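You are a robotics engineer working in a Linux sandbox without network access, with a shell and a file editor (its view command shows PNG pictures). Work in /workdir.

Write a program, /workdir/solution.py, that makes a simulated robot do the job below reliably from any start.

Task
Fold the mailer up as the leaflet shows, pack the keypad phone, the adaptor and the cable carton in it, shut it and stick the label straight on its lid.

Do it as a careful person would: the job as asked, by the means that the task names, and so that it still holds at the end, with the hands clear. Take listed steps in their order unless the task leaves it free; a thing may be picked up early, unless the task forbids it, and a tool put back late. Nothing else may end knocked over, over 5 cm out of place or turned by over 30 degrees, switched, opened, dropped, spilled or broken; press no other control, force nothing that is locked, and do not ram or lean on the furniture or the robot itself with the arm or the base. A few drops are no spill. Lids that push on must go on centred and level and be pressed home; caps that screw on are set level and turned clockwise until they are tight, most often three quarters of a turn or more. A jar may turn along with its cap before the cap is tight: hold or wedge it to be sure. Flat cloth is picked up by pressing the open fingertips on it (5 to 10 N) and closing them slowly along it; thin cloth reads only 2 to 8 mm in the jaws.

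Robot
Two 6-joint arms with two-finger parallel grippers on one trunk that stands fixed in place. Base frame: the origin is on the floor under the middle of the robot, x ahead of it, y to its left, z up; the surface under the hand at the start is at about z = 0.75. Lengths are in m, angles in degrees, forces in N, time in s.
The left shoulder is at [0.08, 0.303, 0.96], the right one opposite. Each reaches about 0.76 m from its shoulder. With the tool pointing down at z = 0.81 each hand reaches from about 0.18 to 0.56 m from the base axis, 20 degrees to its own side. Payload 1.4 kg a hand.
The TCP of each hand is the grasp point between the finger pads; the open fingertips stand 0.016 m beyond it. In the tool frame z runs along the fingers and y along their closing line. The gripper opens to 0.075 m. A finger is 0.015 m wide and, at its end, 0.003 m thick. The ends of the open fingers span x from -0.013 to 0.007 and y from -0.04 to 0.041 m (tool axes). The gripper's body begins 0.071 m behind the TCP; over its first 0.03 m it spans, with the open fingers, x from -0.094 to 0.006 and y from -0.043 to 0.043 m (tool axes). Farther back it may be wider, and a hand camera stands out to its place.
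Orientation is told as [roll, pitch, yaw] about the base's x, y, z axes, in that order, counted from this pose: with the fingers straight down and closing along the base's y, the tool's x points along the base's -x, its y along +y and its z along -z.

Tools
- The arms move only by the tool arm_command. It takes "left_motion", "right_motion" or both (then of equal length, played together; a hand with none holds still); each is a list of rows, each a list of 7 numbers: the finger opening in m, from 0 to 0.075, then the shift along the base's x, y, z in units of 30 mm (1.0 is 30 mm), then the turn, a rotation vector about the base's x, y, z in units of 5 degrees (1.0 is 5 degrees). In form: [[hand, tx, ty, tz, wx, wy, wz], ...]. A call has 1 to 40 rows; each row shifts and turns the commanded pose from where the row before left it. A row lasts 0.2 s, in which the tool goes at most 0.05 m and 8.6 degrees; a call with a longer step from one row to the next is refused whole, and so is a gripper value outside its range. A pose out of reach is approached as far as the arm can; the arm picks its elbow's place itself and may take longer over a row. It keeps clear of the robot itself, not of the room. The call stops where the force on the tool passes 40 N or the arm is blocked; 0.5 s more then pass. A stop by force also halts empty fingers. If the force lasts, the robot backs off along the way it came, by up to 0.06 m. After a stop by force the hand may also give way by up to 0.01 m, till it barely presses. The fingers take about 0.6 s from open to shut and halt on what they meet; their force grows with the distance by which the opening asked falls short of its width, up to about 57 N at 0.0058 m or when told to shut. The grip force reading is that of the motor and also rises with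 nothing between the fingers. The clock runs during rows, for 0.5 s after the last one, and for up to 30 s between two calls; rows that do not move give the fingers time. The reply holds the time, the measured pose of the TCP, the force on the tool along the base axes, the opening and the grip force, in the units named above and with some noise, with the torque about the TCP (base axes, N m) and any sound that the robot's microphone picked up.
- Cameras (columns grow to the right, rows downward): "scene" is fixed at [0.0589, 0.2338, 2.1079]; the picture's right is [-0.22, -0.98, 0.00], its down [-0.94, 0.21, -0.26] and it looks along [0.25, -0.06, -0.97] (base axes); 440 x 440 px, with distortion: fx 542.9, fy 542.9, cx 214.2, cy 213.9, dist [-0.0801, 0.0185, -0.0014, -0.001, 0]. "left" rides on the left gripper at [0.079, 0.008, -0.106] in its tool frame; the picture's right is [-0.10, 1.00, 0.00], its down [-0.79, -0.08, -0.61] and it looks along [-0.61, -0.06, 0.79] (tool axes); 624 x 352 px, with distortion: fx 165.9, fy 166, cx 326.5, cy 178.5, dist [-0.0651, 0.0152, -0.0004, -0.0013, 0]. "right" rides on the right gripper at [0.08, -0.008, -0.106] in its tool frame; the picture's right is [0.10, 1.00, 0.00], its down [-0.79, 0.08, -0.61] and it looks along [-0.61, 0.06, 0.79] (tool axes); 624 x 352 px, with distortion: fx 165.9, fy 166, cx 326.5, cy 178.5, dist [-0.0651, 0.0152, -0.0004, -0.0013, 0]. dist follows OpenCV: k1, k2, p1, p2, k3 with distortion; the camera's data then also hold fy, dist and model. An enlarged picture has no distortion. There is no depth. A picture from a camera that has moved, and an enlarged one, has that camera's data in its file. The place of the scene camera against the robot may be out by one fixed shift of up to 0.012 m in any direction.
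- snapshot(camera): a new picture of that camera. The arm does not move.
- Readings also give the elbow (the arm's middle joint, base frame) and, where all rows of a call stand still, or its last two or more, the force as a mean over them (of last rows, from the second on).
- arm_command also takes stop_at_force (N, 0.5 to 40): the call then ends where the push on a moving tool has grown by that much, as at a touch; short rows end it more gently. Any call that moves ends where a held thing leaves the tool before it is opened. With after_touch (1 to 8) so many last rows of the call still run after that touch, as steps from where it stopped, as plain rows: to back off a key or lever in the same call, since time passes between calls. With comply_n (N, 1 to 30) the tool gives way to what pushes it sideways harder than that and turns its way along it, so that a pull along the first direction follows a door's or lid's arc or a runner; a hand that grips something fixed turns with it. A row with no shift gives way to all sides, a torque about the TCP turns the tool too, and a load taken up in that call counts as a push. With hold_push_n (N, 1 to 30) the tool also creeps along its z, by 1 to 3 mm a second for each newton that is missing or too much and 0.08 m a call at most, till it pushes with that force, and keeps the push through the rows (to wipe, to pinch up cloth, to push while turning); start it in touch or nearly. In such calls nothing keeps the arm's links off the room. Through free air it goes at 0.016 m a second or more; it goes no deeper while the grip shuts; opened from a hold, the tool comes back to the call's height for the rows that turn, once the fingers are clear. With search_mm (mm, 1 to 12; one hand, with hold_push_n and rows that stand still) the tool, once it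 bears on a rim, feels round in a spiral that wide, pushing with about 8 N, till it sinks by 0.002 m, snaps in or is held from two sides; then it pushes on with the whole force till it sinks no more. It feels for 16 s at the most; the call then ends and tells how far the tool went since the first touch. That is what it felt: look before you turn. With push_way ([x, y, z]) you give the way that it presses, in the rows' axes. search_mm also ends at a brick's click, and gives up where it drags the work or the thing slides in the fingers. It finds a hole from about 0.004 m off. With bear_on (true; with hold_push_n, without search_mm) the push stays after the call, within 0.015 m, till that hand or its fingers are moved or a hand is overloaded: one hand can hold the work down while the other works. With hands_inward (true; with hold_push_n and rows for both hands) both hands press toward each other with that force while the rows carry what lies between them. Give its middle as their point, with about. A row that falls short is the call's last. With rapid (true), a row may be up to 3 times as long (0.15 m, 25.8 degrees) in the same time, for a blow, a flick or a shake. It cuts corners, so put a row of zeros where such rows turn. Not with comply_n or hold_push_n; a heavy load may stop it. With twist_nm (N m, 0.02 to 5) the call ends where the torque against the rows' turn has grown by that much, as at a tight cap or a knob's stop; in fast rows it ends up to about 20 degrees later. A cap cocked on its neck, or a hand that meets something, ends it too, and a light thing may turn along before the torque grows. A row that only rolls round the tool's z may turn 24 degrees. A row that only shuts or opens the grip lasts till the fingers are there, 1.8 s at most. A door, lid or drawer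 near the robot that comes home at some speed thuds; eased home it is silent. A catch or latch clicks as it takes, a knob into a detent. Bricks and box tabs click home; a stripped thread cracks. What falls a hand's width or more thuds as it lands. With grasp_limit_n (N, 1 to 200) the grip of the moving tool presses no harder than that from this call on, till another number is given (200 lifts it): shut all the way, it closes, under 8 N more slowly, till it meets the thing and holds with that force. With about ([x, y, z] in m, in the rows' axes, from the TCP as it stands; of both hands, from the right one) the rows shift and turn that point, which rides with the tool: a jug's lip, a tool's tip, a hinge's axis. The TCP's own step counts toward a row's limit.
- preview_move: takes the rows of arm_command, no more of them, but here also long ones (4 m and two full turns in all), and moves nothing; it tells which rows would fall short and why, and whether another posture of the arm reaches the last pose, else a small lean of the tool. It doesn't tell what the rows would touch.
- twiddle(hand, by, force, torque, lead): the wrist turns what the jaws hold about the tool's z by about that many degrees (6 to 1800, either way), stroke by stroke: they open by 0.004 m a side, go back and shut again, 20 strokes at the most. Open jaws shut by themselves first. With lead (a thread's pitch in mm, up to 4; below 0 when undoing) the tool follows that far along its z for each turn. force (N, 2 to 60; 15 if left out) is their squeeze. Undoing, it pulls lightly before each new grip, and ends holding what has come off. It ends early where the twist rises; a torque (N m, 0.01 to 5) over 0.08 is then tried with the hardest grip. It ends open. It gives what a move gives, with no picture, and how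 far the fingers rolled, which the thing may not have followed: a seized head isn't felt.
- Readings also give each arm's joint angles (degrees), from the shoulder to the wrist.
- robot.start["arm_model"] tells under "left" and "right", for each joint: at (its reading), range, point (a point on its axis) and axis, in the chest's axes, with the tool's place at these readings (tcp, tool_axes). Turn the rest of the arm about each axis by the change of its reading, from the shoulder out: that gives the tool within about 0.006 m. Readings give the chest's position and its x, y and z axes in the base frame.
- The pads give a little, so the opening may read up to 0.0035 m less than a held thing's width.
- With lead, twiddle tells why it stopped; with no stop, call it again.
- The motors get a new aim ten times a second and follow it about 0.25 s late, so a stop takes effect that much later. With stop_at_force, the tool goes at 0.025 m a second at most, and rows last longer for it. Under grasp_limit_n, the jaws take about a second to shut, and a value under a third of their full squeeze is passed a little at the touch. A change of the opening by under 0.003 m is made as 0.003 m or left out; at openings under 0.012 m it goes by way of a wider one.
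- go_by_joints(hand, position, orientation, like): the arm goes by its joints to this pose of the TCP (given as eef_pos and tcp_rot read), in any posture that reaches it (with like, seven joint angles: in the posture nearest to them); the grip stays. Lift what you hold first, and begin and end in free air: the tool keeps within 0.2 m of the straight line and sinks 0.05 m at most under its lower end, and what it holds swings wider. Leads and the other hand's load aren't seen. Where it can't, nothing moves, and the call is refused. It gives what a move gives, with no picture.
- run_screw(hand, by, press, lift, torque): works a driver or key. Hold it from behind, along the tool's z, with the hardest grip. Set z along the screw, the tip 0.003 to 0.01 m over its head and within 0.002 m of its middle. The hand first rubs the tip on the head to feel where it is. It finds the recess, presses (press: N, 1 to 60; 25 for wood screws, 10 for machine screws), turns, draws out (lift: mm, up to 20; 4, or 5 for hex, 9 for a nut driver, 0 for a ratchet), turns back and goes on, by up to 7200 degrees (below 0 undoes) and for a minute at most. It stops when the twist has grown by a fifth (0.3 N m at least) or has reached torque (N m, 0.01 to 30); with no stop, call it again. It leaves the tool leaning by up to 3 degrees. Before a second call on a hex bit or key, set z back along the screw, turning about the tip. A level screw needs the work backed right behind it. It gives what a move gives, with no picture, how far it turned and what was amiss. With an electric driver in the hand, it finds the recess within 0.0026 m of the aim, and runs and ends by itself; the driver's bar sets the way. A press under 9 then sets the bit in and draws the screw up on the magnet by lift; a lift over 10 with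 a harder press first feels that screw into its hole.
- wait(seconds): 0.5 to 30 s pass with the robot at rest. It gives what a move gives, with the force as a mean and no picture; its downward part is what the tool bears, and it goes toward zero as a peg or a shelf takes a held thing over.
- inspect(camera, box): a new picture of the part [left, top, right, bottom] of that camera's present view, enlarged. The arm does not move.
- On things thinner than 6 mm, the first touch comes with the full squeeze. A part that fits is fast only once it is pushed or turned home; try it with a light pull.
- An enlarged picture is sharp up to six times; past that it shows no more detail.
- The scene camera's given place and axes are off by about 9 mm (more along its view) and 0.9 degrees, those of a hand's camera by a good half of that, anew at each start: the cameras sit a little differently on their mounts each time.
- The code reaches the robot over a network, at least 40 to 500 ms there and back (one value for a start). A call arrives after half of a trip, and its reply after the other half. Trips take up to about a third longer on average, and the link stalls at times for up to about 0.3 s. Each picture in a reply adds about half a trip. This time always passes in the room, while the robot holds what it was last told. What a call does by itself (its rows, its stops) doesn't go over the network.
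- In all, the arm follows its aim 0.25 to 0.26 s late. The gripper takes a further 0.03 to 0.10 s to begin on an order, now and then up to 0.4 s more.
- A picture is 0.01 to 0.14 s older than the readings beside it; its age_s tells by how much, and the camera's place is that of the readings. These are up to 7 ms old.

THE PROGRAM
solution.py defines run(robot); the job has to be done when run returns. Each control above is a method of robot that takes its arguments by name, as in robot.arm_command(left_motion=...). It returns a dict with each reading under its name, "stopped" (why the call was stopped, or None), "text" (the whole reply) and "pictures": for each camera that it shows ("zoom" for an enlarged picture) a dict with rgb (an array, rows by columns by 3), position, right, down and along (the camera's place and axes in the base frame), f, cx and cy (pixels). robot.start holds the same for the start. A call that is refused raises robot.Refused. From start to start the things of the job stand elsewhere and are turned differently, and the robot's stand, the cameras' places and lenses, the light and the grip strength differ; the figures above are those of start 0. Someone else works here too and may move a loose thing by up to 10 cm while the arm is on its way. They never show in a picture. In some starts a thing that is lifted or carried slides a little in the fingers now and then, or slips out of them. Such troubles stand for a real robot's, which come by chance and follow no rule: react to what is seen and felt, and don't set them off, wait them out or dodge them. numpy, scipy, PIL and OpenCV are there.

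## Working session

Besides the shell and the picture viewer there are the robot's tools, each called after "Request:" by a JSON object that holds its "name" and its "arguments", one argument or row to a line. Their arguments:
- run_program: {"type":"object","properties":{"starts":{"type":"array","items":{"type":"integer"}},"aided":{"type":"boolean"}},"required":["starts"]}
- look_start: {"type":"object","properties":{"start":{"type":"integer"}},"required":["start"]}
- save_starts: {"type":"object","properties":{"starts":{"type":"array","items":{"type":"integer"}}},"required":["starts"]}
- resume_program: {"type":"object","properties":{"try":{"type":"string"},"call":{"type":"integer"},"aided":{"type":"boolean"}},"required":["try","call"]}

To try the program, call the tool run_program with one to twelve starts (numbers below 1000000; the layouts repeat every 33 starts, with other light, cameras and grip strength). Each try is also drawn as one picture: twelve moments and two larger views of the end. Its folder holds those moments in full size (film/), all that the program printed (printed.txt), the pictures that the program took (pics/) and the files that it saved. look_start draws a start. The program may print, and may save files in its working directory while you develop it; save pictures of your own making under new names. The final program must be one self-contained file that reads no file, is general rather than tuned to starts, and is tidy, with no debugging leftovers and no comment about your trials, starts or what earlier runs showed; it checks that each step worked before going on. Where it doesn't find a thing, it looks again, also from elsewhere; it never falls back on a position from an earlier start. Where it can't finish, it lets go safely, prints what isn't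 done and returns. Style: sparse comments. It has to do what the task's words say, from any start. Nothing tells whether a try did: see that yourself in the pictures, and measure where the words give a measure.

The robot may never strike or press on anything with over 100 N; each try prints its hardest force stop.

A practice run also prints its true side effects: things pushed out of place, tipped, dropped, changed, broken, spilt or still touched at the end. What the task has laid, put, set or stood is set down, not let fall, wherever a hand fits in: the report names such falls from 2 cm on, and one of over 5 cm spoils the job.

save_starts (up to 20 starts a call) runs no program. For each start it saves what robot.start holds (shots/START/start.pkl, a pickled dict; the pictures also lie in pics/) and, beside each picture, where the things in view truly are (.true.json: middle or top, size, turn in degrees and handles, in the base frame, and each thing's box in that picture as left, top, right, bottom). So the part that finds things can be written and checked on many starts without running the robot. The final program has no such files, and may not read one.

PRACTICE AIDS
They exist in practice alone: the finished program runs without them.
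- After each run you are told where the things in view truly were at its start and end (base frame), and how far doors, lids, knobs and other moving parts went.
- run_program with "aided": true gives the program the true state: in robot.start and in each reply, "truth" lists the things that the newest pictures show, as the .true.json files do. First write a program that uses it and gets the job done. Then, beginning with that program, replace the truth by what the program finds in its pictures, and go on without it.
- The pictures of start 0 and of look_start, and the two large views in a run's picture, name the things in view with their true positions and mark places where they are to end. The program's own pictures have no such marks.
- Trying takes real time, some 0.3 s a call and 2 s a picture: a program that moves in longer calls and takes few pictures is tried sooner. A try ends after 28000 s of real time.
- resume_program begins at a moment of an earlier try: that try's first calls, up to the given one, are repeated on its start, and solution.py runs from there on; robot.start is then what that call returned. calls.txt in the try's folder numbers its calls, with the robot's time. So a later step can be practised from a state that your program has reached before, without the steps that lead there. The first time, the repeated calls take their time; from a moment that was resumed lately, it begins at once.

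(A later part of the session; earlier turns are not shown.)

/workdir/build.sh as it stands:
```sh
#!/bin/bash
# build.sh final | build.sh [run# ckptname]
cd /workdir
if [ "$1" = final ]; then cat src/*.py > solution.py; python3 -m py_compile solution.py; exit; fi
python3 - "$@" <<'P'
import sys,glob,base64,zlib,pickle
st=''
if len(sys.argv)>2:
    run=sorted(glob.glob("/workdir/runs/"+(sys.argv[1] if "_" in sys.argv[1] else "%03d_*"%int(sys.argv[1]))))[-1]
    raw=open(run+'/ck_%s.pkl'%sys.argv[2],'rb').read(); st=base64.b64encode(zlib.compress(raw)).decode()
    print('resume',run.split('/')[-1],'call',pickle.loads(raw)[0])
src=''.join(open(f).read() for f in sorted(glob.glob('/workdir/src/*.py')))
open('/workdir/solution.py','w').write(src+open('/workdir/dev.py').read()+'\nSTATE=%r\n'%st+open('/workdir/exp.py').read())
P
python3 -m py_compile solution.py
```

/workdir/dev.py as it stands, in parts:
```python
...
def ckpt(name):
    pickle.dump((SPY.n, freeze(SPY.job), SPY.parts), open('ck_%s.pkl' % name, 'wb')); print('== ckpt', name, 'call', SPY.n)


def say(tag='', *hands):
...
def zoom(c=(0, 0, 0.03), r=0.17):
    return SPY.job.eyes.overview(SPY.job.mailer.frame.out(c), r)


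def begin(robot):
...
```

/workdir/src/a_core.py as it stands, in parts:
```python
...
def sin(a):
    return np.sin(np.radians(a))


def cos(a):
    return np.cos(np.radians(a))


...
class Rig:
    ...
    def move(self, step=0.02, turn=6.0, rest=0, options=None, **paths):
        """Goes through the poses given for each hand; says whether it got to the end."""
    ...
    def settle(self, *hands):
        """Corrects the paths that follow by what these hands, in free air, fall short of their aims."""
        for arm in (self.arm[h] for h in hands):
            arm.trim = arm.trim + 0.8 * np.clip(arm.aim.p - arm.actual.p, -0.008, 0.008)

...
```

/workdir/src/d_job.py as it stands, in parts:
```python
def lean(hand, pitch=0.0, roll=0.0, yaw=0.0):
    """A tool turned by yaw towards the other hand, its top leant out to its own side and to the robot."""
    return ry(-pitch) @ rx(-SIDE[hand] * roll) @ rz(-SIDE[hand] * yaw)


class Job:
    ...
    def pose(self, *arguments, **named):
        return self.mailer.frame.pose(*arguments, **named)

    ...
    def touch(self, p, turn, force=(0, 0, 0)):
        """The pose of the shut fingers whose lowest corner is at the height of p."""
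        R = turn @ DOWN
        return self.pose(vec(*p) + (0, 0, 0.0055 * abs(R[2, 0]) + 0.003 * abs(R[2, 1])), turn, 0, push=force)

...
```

Request:
{"name": "run_program", "arguments": {
  "starts": [22],
  "aided": true
}}

```text
start 22: the program ran to its end; ended at 132 s after 79 calls; force stops 0; side effects: mp box is still touched; picture: runs/024_start22/film.png
truly, at the start (base frame, m): mailer middle [0.383, -0.005, 0.751], turned -96.0 degrees; keypad phone middle [0.407, 0.303, 0.758], turned 165.0 degrees; mailer inside top [0.387, -0.005, 0.753], turned -96.0 degrees; adaptor middle [0.557, 0.204, 0.761], turned -84.0 degrees; cable carton middle [0.68, 0.129, 0.759], turned 166.0 degrees; label middle [0.544, -0.313, 0.825], turned -106.0 degrees; mailer right front ear middle [0.287, -0.111, 0.751], turned to -0.0 degrees (shut 90.0, open 0.0); mailer right outer wall middle [0.369, -0.132, 0.751], turned to -0.0 degrees (shut 90.0, open 0.0); mailer right wall top middle [0.365, -0.166, 0.751], turned to 0.0 degrees (shut 90.0, open 0.0); mailer front wall middle [0.299, 0.005, 0.751], turned to -0.0 degrees (shut 90.0, open 0.0); mailer right inner wall middle [0.361, -0.2, 0.751], turned to 0.0 degrees (shut 90.0, open 0.0); mailer right back ear middle [0.454, -0.13, 0.751], turned to 0.0 degrees (shut 90.0, open 0.0); mailer back wall middle [0.468, -0.014, 0.751], turned to -0.0 degrees (shut 90.0, open 0.0); mailer left front ear middle [0.313, 0.12, 0.751], turned to -0.0 degrees (shut 90.0, open 0.0); mailer left wall top middle [0.401, 0.157, 0.751], turned to 0.0 degrees (shut 90.0, open 0.0); mailer left inner wall middle [0.405, 0.191, 0.751], turned to 0.0 degrees (shut 90.0, open 0.0)
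truly, at the end (base frame, m): mailer middle [0.413, -0.004, 0.751], turned -94.0 degrees; keypad phone middle [0.407, 0.303, 0.758], turned 165.0 degrees; mailer inside top [0.417, -0.004, 0.753], turned -94.0 degrees; adaptor middle [0.557, 0.204, 0.761], turned -84.0 degrees; cable carton middle [0.68, 0.129, 0.759], turned 166.0 degrees; label middle [0.544, -0.313, 0.825], turned -106.0 degrees; mailer back wall middle [0.499, -0.01, 0.751], turned to 0.0 degrees (shut 90.0, open 0.0); mailer front wall middle [0.328, 0.002, 0.751], turned to -0.0 degrees (shut 90.0, open 0.0); mailer left back ear middle [0.505, 0.106, 0.752], turned to 0.1 degrees (shut 90.0, open 0.0); mailer right front ear middle [0.322, -0.115, 0.752], turned to 0.0 degrees (shut 90.0, open 0.0); mailer left outer wall middle [0.422, 0.123, 0.752], turned to 0.0 degrees (shut 90.0, open 0.0); mailer right back ear middle [0.489, -0.126, 0.752], turned to 0.0 degrees (shut 90.0, open 0.0); mailer lid middle [0.582, -0.016, 0.751], turned to -0.0 degrees (shut 90.0, open 0.0); mailer right outer wall middle [0.405, -0.131, 0.752], turned to 0.0 degrees (shut 90.0, open 0.0); mailer left wall top middle [0.424, 0.158, 0.752], turned to -0.0 degrees (shut 90.0, open 0.0); mailer left front ear middle [0.337, 0.117, 0.752], turned to 0.0 degrees (shut 90.0, open 0.0)
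truly, parts that move: mailer right front ear turns from 90 (shut) to 0 (open) degrees: -0 at the start, -0 to -0 on the way, 0 at the end; mailer right outer wall turns from 90 (shut) to 0 (open) degrees: -0 at the start, -0 to -0 on the way, 0 at the end; mailer right wall top turns from 90 (shut) to 0 (open) degrees: 0 at the start, 0 to 0 on the way, 0 at the end; mailer front wall turns from 90 (shut) to 0 (open) degrees: -0 at the start, -0 to 0.1 on the way, -0 at the end; mailer right inner wall turns from 90 (shut) to 0 (open) degrees: 0 at the start, 0 to 0 on the way, 0 at the end; mailer right back ear turns from 90 (shut) to 0 (open) degrees: 0 at the start, 0 to 0 on the way, 0 at the end; mailer back wall turns from 90 (shut) to 0 (open) degrees: -0 at the start, -0 to -0 on the way, 0 at the end; mailer left front ear turns from 90 (shut) to 0 (open) degrees: -0 at the start, -0 to -0 on the way, 0 at the end
(np.float64(0.8901753682024169), np.float64(1.0)) [ 0.404 -0.001  0.75 ] -3.3181325919418954
[0.034 0.231 0.11  0.252 0.233 0.317 0.996 0.278 0.454 0.426 0.111 0.231 0.646 1.241 1.934 0.101 0.492 0.831 0.776] [ 0.403 -0.001  0.75 ] -3.518501264603722
63 cal m[10 -2 2] -0 
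== ckpt cal call 63
65 over L[41 -5 16] F[-1 1 2] w0 R[-127 -31 13] F[0 0 2] w0 m[10 -2 2] -0 
66 down L[37 -2 0] F[0 1 17] w0 R[-128 -31 4] F[-2 -2 8] w0 m[10 -2 1] -0 
67 in L[37 -2 0] F[0 1 18] w0 R[-97 -29 9] F[-1 -1 1] w0 m[10 -2 1] -0 
68 unload R[-90 -23 15] F[0 -1 -1] w0 m[10 -2 1] -0 
69 a50 R[-79 -31 48] F[-2 -1 -1] w0 m[10 -2 1] -0 
70 off R[-139 -31 25] F[0 1 1] w0 m[10 -2 1] -0 
71 low R[-134 -31 7] F[-1 1 0] w0 m[10 -2 1] -0 
72 under R[-116 -30 7] F[-11 -4 11] w0 m[10 -2 1] -0 
73 arc30 R[-99 -32 30] F[1 -1 -1] w0 m[10 -2 1] -0 
74 arc60 R[-83 -37 48] F[0 0 -1] w0 m[10 -2 1] -0 
75 arc90 R[-56 -41 55] F[-1 -1 1] w0 m[10 -2 1] -0 
76 arc130 R[-23 -47 46] F[-2 -1 1] w0 m[10 -2 1] -0 
77 arc168 R[-12 -50 22] F[-7 -5 5] w0 m[10 -2 1] -0 
78 back R[-81 -39 91] F[0 0 -1] w0 m[10 -2 1] -0 
== ckpt front call 79
```

```bash
cd /workdir; cat > exp.py <<'E'
def run(robot):
    j=begin(robot); rig=j.rig; L,R='left','right'
    TL=lean(L,5,35,90)
    P=lambda u,z,p=-3,f=(0,0,0),v=-0.03,r=0: j.touch((u,v,z),lean(R,p,r,90),f)
    H=lambda z,f=(0,0,0): j.touch((0.042,-0.005,z),TL,f)
    rig.move(0.04,7.5,left=H(0.08),right=P(-0.127,0.08))
    rig.move(0.015,left=H(0.012),right=P(-0.127,0.012)); rig.settle(L,R); say('over',L,R)
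    rig.move(0.01,left=[H(0.003),H(0.003,(0,0,-14))],right=[P(-0.127,0),P(-0.127,0,f=(0,0,-2.5))]); say('down',L,R)
    rig.move(0.005,right=[P(-0.119,0,f=(f,0,-2.5)) for f in (1,2,3,4,5)]); say('in',L,R)
    rig.move(0.005,right=[P(-0.119,0,f=(5,0,z)) for z in (-2,-1.5,-1,-0.5)]); say('unload',R)
    def A(a,f=4.5): return P(-0.054-0.065*cos(a),0.065*sin(a),-3-a*0.3,(f*cos(a),0,-f*sin(a)))
    rig.move(0.02,right=[A(a) for a in (10,20,30,40,50)]); say('a50',R)
    rig.move(0.02,right=[A(50,0),P(-0.135,0.05,0),P(-0.14,0.02,35,r=20)]); say('off',R)
    rig.move(0.01,right=[P(-0.135,0.006,35,r=20)]); say('low',R)
    rig.move(0.005,right=[P(-0.108,0.006,35,r=20)]); say('under',R)
    def arc(a,r=0.05): return j.pose((-0.054-r*cos(a)-0.004*sin(a),-0.03-0.025*a/170,0.0015+r*sin(a)+0.005*max(0,-cos(a))),lean(R,35-20*a/170,20+10*a/170,90),0)
    for a0,a1 in ((10,30),(30,60),(60,90),(90,130),(130,168)):
        rig.move(0.006,right=[arc(a) for a in np.linspace(a0,a1,4)]); say('arc%d'%a1,R)
    rig.move(0.008,right=[arc(a) for a in (150,130,110,90,75)]+[arc(75,0.09)]); say('back',R)
    zoom(); ckpt('front')
E
./build.sh 24 cal
```

```text
resume 024_start22 call 63
```

Request:
{"name": "resume_program", "arguments": {
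  "try": "024_start22",
  "call": 63,
  "aided": true
}}

```text
start 22: the program ran to its end; ended at 128 s after 16 calls; force stops 1, the hardest at 40 N; side effects: mp box is still touched; picture: runs/025_start22/film.png
truly, at the start (base frame, m): mailer middle [0.383, -0.005, 0.751], turned -96.0 degrees; keypad phone middle [0.407, 0.303, 0.758], turned 165.0 degrees; mailer inside top [0.387, -0.005, 0.753], turned -96.0 degrees; adaptor middle [0.557, 0.204, 0.761], turned -84.0 degrees; cable carton middle [0.68, 0.129, 0.759], turned 166.0 degrees; label middle [0.544, -0.313, 0.825], turned -106.0 degrees; mailer right front ear middle [0.287, -0.111, 0.751], turned to -0.0 degrees (shut 90.0, open 0.0); mailer right outer wall middle [0.369, -0.132, 0.751], turned to -0.0 degrees (shut 90.0, open 0.0); mailer right wall top middle [0.365, -0.166, 0.751], turned to 0.0 degrees (shut 90.0, open 0.0); mailer front wall middle [0.299, 0.005, 0.751], turned to -0.0 degrees (shut 90.0, open 0.0); mailer right inner wall middle [0.361, -0.2, 0.751], turned to 0.0 degrees (shut 90.0, open 0.0); mailer right back ear middle [0.454, -0.13, 0.751], turned to 0.0 degrees (shut 90.0, open 0.0); mailer back wall middle [0.468, -0.014, 0.751], turned to -0.0 degrees (shut 90.0, open 0.0); mailer left front ear middle [0.313, 0.12, 0.751], turned to -0.0 degrees (shut 90.0, open 0.0); mailer left wall top middle [0.401, 0.157, 0.751], turned to 0.0 degrees (shut 90.0, open 0.0); mailer left inner wall middle [0.405, 0.191, 0.751], turned to 0.0 degrees (shut 90.0, open 0.0)
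truly, at the end (base frame, m): mailer middle [0.414, -0.004, 0.751], turned -94.0 degrees; keypad phone middle [0.407, 0.303, 0.758], turned 165.0 degrees; mailer inside top [0.418, -0.005, 0.753], turned -94.0 degrees; adaptor middle [0.557, 0.204, 0.761], turned -84.0 degrees; cable carton middle [0.68, 0.129, 0.759], turned 166.0 degrees; label middle [0.544, -0.313, 0.825], turned -106.0 degrees; mailer back wall middle [0.5, -0.01, 0.751], turned to 0.0 degrees (shut 90.0, open 0.0); mailer front wall middle [0.329, 0.001, 0.752], turned to 0.1 degrees (shut 90.0, open 0.0); mailer right front ear middle [0.323, -0.115, 0.752], turned to 0.0 degrees (shut 90.0, open 0.0); mailer left back ear middle [0.506, 0.106, 0.752], turned to 0.1 degrees (shut 90.0, open 0.0); mailer lid middle [0.584, -0.016, 0.751], turned to -0.0 degrees (shut 90.0, open 0.0); mailer left outer wall middle [0.423, 0.123, 0.752], turned to 0.0 degrees (shut 90.0, open 0.0); mailer right back ear middle [0.491, -0.126, 0.752], turned to 0.0 degrees (shut 90.0, open 0.0); mailer right outer wall middle [0.406, -0.131, 0.752], turned to 0.0 degrees (shut 90.0, open 0.0); mailer left wall top middle [0.425, 0.158, 0.752], turned to -0.0 degrees (shut 90.0, open 0.0); mailer left lid wing middle [0.591, 0.092, 0.752], turned to 0.0 degrees (shut 90.0, open 0.0)
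truly, parts that move: mailer right front ear turns from 90 (shut) to 0 (open) degrees: -0 at the start, -0 to -0 on the way, 0 at the end; mailer right outer wall turns from 90 (shut) to 0 (open) degrees: -0 at the start, -0 to -0 on the way, 0 at the end; mailer right wall top turns from 90 (shut) to 0 (open) degrees: 0 at the start, 0 to 0 on the way, 0 at the end; mailer front wall turns from 90 (shut) to 0 (open) degrees: -0 at the start, -0 to 0.1 on the way, 0.1 at the end; mailer right inner wall turns from 90 (shut) to 0 (open) degrees: 0 at the start, 0 to 0 on the way, 0 at the end; mailer right back ear turns from 90 (shut) to 0 (open) degrees: 0 at the start, 0 to 0 on the way, 0 at the end; mailer back wall turns from 90 (shut) to 0 (open) degrees: -0 at the start, -0 to -0 on the way, 0 at the end; mailer left front ear turns from 90 (shut) to 0 (open) degrees: -0 at the start, -0 to -0 on the way, 0 at the end
65 over L[41 -6 16] F[1 -1 0] w0 R[-128 -30 13] F[0 0 0] w0 m[10 -2 2] -0 
  [66] >> left hand out of reach, approached as far as the arm can: row 5 (row 5: the arm would meet the other arm; short by 0.031 m and 5.0 degrees)
66 down L[40 -3 2] F[0 -1 12] w0 R[-128 -29 1] F[-1 -1 5] w0 m[10 -2 1] -0 
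  [67] >> right hand out of reach, approached as far as the arm can: row 1 (row 1: the arm would meet the other arm; short by 0.014 m and 2.0 degrees)
67 in L[40 -3 2] F[0 1 11] w0 R[-128 -30 1] F[-1 -2 5] w0 m[10 -2 1] -0 
  [68] >> right hand out of reach, approached as far as the arm can: row 1 (row 1: the arm would meet the other arm; short by 0.024 m and 4.0 degrees)
68 unload R[-128 -30 1] F[-1 -2 4] w0 m[10 -2 1] -0 
  [69] >> right hand out of reach, approached as far as the arm can: row 1 (row 1: the arm would meet the other arm; short by 0.042 m and 3.0 degrees)
69 a50 R[-128 -30 1] F[-1 -2 5] w0 m[10 -2 1] -0 
  [70] >> right hand out of reach, approached as far as the arm can: row 1 (row 1: the arm would meet the other arm; short by 0.014 m and 4.0 degrees)
70 off R[-127 -30 1] F[0 -1 4] w0 m[10 -2 1] -0 
  [71] >> right hand out of reach, approached as far as the arm can: row 8 (row 8: the arm would meet the robot's body; short by 0.006 m and 3.0 degrees)
71 low R[-131 -29 5] F[1 0 4] w0 m[10 -2 1] -0 
72 under R[-127 -32 5] F[-13 -4 15] w0 m[10 -2 1] -0 
  [73] STOP stopped in row 3 (right hand): the force on the tool passed its limit 
  [73] >> stops so far: 1, the hardest at 40 N
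  [73] >> stopped in row 3 (right hand): the force on the tool passed its limit at 40 N (the readings are from after the stop); the commanded pose is now the measured one
73 arc30 R[-120 -31 9] F[0 0 0] w0 m[12 -3 2] -0 
  [74] >> stops so far: 1, the hardest at 40 N
74 arc60 R[-85 -39 43] F[1 1 -2] w0 m[12 -3 2] -0 
  [75] >> stops so far: 1, the hardest at 40 N
75 arc90 R[-60 -42 49] F[-2 -1 0] w0 m[12 -3 2] -0 
  [76] >> stops so far: 1, the hardest at 40 N
76 arc130 R[-28 -50 40] F[-2 -1 1] w0 m[12 -3 2] -0 
  [77] >> stops so far: 1, the hardest at 40 N
77 arc168 R[-11 -51 17] F[-6 -3 3] w0 m[11 -2 1] -0 
  [78] >> stops so far: 1, the hardest at 40 N
78 back R[-84 -40 86] F[1 0 -1] w0 m[11 -2 1] -0 
== ckpt front call 79
```

```bash
cd /workdir && ls && cat build.sh && wc -l src/*.py dev.py exp.py
```

```text
__pycache__
build.sh
dev.py
exp.py
lib.py
pics
runs
shots
solution.py
src
start0
tools
view
#!/bin/bash
# build.sh final | build.sh [run# ckptname]
cd /workdir
if [ "$1" = final ]; then cat src/*.py > solution.py; python3 -m py_compile solution.py; exit; fi
python3 - "$@" <<'P'
import sys,glob,base64,zlib,pickle
st=''
if len(sys.argv)>2:
    run=sorted(glob.glob("/workdir/runs/"+(sys.argv[1] if "_" in sys.argv[1] else "%03d_*"%int(sys.argv[1]))))[-1]
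    raw=open(run+'/ck_%s.pkl'%sys.argv[2],'rb').read(); st=base64.b64encode(zlib.compress(raw)).decode()
    print('resume',run.split('/')[-1],'call',pickle.loads(raw)[0])
src=''.join(open(f).read() for f in sorted(glob.glob('/workdir/src/*.py')))
open('/workdir/solution.py','w').write(src+open('/workdir/dev.py').read()+'\nSTATE=%r\n'%st+open('/workdir/exp.py').read())
P
python3 -m py_compile solution.py
  272 src/a_core.py
  226 src/b_see.py
  124 src/c_eyes.py
   78 src/d_job.py
   82 dev.py
   20 exp.py
  802 total
```

```bash
cd /workdir && cat src/a_core.py
```

```text
"""Folds a roll-end mailer, packs three things in it, shuts it and labels it.

Lengths are in metres and angles in degrees. The mailer's frame has its origin on the bench under
the middle of the floor panel, u towards the lid, v to the left and z up.
"""
import copy

import cv2
import numpy as np
from scipy.ndimage import map_coordinates
from scipy.optimize import least_squares
from scipy.spatial.transform import Rotation

BENCH = 0.75
HANDS = ("left", "right")
SIDE = {"left": 1, "right": -1}
OTHER = {"left": "right", "right": "left"}
DOWN = np.diag([-1.0, 1.0, -1.0])
OPEN = 0.075
TIP = 0.016


class Trouble(Exception):
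    """A step could not be finished."""


def vec(*a):
    return np.array(a, float)


def unit(a):
    return a / np.linalg.norm(a)


def cross(a, b):
    return vec(a[1] * b[2] - a[2] * b[1], a[2] * b[0] - a[0] * b[2], a[0] * b[1] - a[1] * b[0])


def expm(w):
    return cv2.Rodrigues(np.asarray(w, float))[0]


def logm(R):
    return Rotation.from_matrix(R).as_rotvec()


def rx(a):
    return expm((np.radians(a), 0, 0))


def ry(a):
    return expm((0, np.radians(a), 0))


def rz(a):
    return expm((0, 0, np.radians(a)))


def sin(a):
    return np.sin(np.radians(a))


def cos(a):
    return np.cos(np.radians(a))


def wrap(a, period=360):
    return (a + period / 2) % period - period / 2


class Pose:
    """A place and orientation of the TCP, the finger opening and the force that the fingertips exert."""

    def __init__(self, p, R, w, push=(0, 0, 0)):
        self.p, self.R, self.w, self.push = p, R, w, vec(*push)

    def point(self, x=0.0, y=0.0, z=TIP):
        return self.p + self.R @ vec(x, y, z)

    def shifted(self, d):
        return Pose(self.p + d, self.R, self.w, self.push)

    def opened(self, w):
        return Pose(self.p, self.R, w, self.push)

    def pushing(self, force):
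        return Pose(self.p, self.R, self.w, force)

    def towards(self, other, s):
        turn = expm(s * logm(other.R @ self.R.T))
        return Pose(self.p + s * (other.p - self.p), turn @ self.R, self.w + s * (other.w - self.w),
                    self.push + s * (other.push - self.push))


class Frame:
    """A place and heading on the bench."""

    def __init__(self, x, y, yaw):
        self.o, self.yaw, self.R = vec(x, y, BENCH), yaw, rz(yaw)

    def out(self, p):
        return np.asarray(p, float) @ self.R.T + self.o

    def into(self, p):
        return (np.asarray(p, float) - self.o) @ self.R

    def pose(self, p, turn, w, point=(0, 0, TIP), push=(0, 0, 0)):
        """The pose, turned so from pointing down, that puts this point of the tool at p."""
        R = self.R @ turn @ DOWN
        return Pose(self.out(p) - R @ vec(*point), R, w, self.R @ push)


class Arm:
    """Kinematics of one arm, and a linear model of how far it truly lies from its readings."""

    JOINTS = [0, 1, 3, 4, 5, 6]
    # joint zeros, sag, shift and tilt of the mount, link lengths, then the camera's shift and turn
    MEAN = vec(*[0] * 6, 0.0005, 0.002, 0.007, 0.008, *[0] * 13)
    SPREAD = vec(*[0.012] * 3, *[0.04] * 3, 0.001, 0.002, 0.005, 0.01, *[0.004] * 3, 0.004, 0.004,
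                 0.002, 0.002, *[0.004] * 3, *[0.006] * 3)
    STIFFNESS = vec(68, 68, 68, 11, 11, 10)
    FRICTION = np.radians([0.17, 0.72, 0.52, 0.42, 0.33, 0.33])
    DROOP = np.radians([0, 0, -0.28, 0.12, 0, 0])
    REVERSAL = np.radians([0.1, 0.15, 0.15, 0.3, 0.3, 0.3])

    def __init__(self, name, start):
        model = start["arm_model"][name]
        chest = vec(*start["chest position"])
        self.name = name
        self.zero = np.radians(model["at"])[self.JOINTS]
        self.limits = np.radians(model["range"])[self.JOINTS]
        self.points = np.array(model["point"])[self.JOINTS] + chest
        self.axes = np.array([unit(vec(*model["axis"][j])) for j in self.JOINTS])
        self.tcp = vec(*model["tcp"]) + chest
        self.tool = Rotation.from_matrix(np.array(model["tool_axes"]).T).as_matrix()
        self.errors = self.MEAN.copy()
        self.read(start)
        self.restart(self.reading.w)

    def restart(self, w):
        """Takes the measured pose for the commanded one, as the robot does after a stop."""
        self.command, self.aim = self.reading.opened(w), self.actual.opened(w)
        self.wanted, self.sent, self.heading, self.trim = self.q, self.q, np.zeros(6), np.zeros(3)

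    def read(self, reply):
        n = self.name
        R = Rotation.from_euler("xyz", reply[n + "_tcp_rot"], degrees=True).as_matrix() @ DOWN
        self.reading = Pose(vec(*reply[n + "_eef_pos"]), R, float(np.clip(reply[n + "_width"], 0, OPEN)))
        self.q = np.radians(reply[n + "_joint angles"])[self.JOINTS]
        self.force = vec(*reply[n + "_contact_force"])

    def forward(self, q):
        R, t, axes, points = np.eye(3), np.zeros(3), [], []
        for axis, point, angle in zip(self.axes, self.points, q - self.zero):
            axes.append(R @ axis)
            points.append(R @ point + t)
            turn = expm(axis * angle)
            t = t + R @ (point - turn @ point)
            R = R @ turn
        p, axes, points = R @ self.tcp + t, np.array(axes), np.array(points)
        return p, R @ self.tool, np.vstack([np.cross(axes, p - points).T, axes.T]), points

    def inverse(self, pose, q):
        """Joint angles for a pose, and how far they miss it."""
        for _ in range(30):
            p, R, J, _ = self.forward(q)
            e = np.r_[pose.p - p, 0.2 * logm(pose.R @ R.T)]
            if np.linalg.norm(e) < 2e-4:
                break
            J[3:] *= 0.2
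            step = J.T @ np.linalg.solve(J @ J.T + 1e-5 * np.eye(6), e)
            q = q + step / max(1.0, abs(step).max() / 0.4)
            q = np.clip(q, self.limits[:, 0] + 0.04, self.limits[:, 1] - 0.04)
            q[2] = max(q[2], 0.6)
        return q, np.linalg.norm(e)

    def error_terms(self, q):
        """The TCP's shift and turn for one unit of each of the arm's own errors."""
        p, R, J, pts = self.forward(q)
        masses = [(pts[1:3].mean(0), 1.2, 1), (pts[2:4].mean(0), 1.0, 2), (pts[3], 0.8, 3),
                  (p + R @ vec(-0.04, 0, -0.1), 0.7, 5)]
        load = [sum(cross(c - pts[j], (0, 0, -9.8 * m)) @ J[3:, j] for c, m, last in masses if last >= j)
                for j in range(1, 5)]
        shifts = [np.r_[d, 0, 0, 0] for d in np.eye(3)]
        tilts = [np.r_[cross(a, p - pts[0]), a] for a in np.eye(3)[:2]]
        links = [np.r_[unit(pts[j + 1] - pts[j]), 0, 0, 0] for j in (1, 2)]
        return np.column_stack([J, J[:, 1:5] * load, *shifts, *tilts, *links])

    def corrected(self, pose, q, sign=1):
        e = sign * self.error_terms(q) @ self.errors[:-6]
        return Pose(pose.p + e[:3], expm(e[3:]) @ pose.R, pose.w)

    @property
    def actual(self):
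        return self.corrected(self.reading, self.q)

    def reaches(self, *poses):
        q = self.q
        for pose in poses:
            q, miss = self.inverse(pose, q)
            if miss > 0.002:
                return False
        return True

    def rows(self, way):
        """Command rows that lead the soft joints by their friction and by the push that is wanted."""
        q, rows = self.q, []
        for k, pose in enumerate(way):
            q, _ = self.inverse(pose, q)
            q, _ = self.inverse(self.corrected(pose, q, -1), q)
            load = self.forward(q)[2].T @ np.r_[pose.push, cross(TIP * pose.R[:, 2], pose.push)]
            wanted = q + load / self.STIFFNESS
            self.heading = np.clip(self.heading + (wanted - self.wanted) / self.REVERSAL, -1, 1)
            self.wanted, self.sent = wanted, wanted + self.FRICTION * self.heading + self.DROOP
            p, R = self.forward(self.sent)[:2]
            while True:
                shift, turn = p + self.trim - self.command.p, logm(R @ self.command.R.T)
                s = 1 / max(1.0, np.linalg.norm(shift) / 0.049, np.linalg.norm(turn) / np.radians(8.5))
                w = float(np.clip(pose.w, 0, OPEN))
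                rows.append([w, *(s * shift / 0.03).tolist(), *(s * np.degrees(turn) / 5).tolist()])
                self.command = Pose(self.command.p + s * shift, expm(s * turn) @ self.command.R, w)
                if s == 1 or k < len(way) - 1:
                    break
        self.aim = way[-1]
        return rows


class Rig:
    """Moves the two arms along paths that are given in true coordinates."""

    def __init__(self, robot):
        self.robot = robot
        self.arm = {h: Arm(h, robot.start) for h in HANDS}
        self.reply = robot.start

    def call(self, **arguments):
        self.reply = self.robot.arm_command(**arguments)
        for arm in self.arm.values():
            arm.read(self.reply)
        return self.reply["stopped"]

    def move(self, step=0.02, turn=6.0, rest=0, options=None, **paths):
        """Goes through the poses given for each hand; says whether it got to the end."""
        paths = {h: list(p) if isinstance(p, (list, tuple)) else [p] for h, p in paths.items()}
        ways = {h: [self.arm[h].aim] for h in paths}
        for k in range(max(map(len, paths.values()))):
            legs = {h: (ways[h][-1], p[min(k, len(p) - 1)]) for h, p in paths.items()}
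            n = int(np.ceil(max(max(np.linalg.norm(b.p - a.p) / step, abs(b.w - a.w) / max(step, 0.006),
                                    np.degrees(np.linalg.norm(logm(b.R @ a.R.T))) / turn,
                                    np.linalg.norm(b.push - a.push) / 6, 1)
                                for a, b in legs.values())))
            for h, (a, b) in legs.items():
                ways[h] += [a.towards(b, (i + 1) / n) for i in range(n)]
        rows = {h: self.arm[h].rows(way[1:] + way[-1:] * rest) for h, way in ways.items()}
        length = max(map(len, rows.values()))
        rows = {h: r + [[r[-1][0], 0, 0, 0, 0, 0, 0]] * (length - len(r)) for h, r in rows.items()}
        for i in range(0, length, 40):
            stopped = self.call(**{h + "_motion": r[i:i + 40] for h, r in rows.items()}, **options or {})
            short = [h for h in paths if stopped or f"{h} hand out of reach" in self.reply["text"]]
            for h in paths if short and i + 40 < length else short:
                self.arm[h].restart(rows[h][i:i + 40][-1][0])
            if short:
                return False
        return True

    def settle(self, *hands):
        """Corrects the paths that follow by what these hands, in free air, fall short of their aims."""
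        for arm in (self.arm[h] for h in hands):
            arm.trim = arm.trim + 0.8 * np.clip(arm.aim.p - arm.actual.p, -0.008, 0.008)

    def nudge(self, hand, shift, step=0.01):
        return self.move(step, **{hand: self.arm[hand].aim.shifted(vec(*shift))})
```

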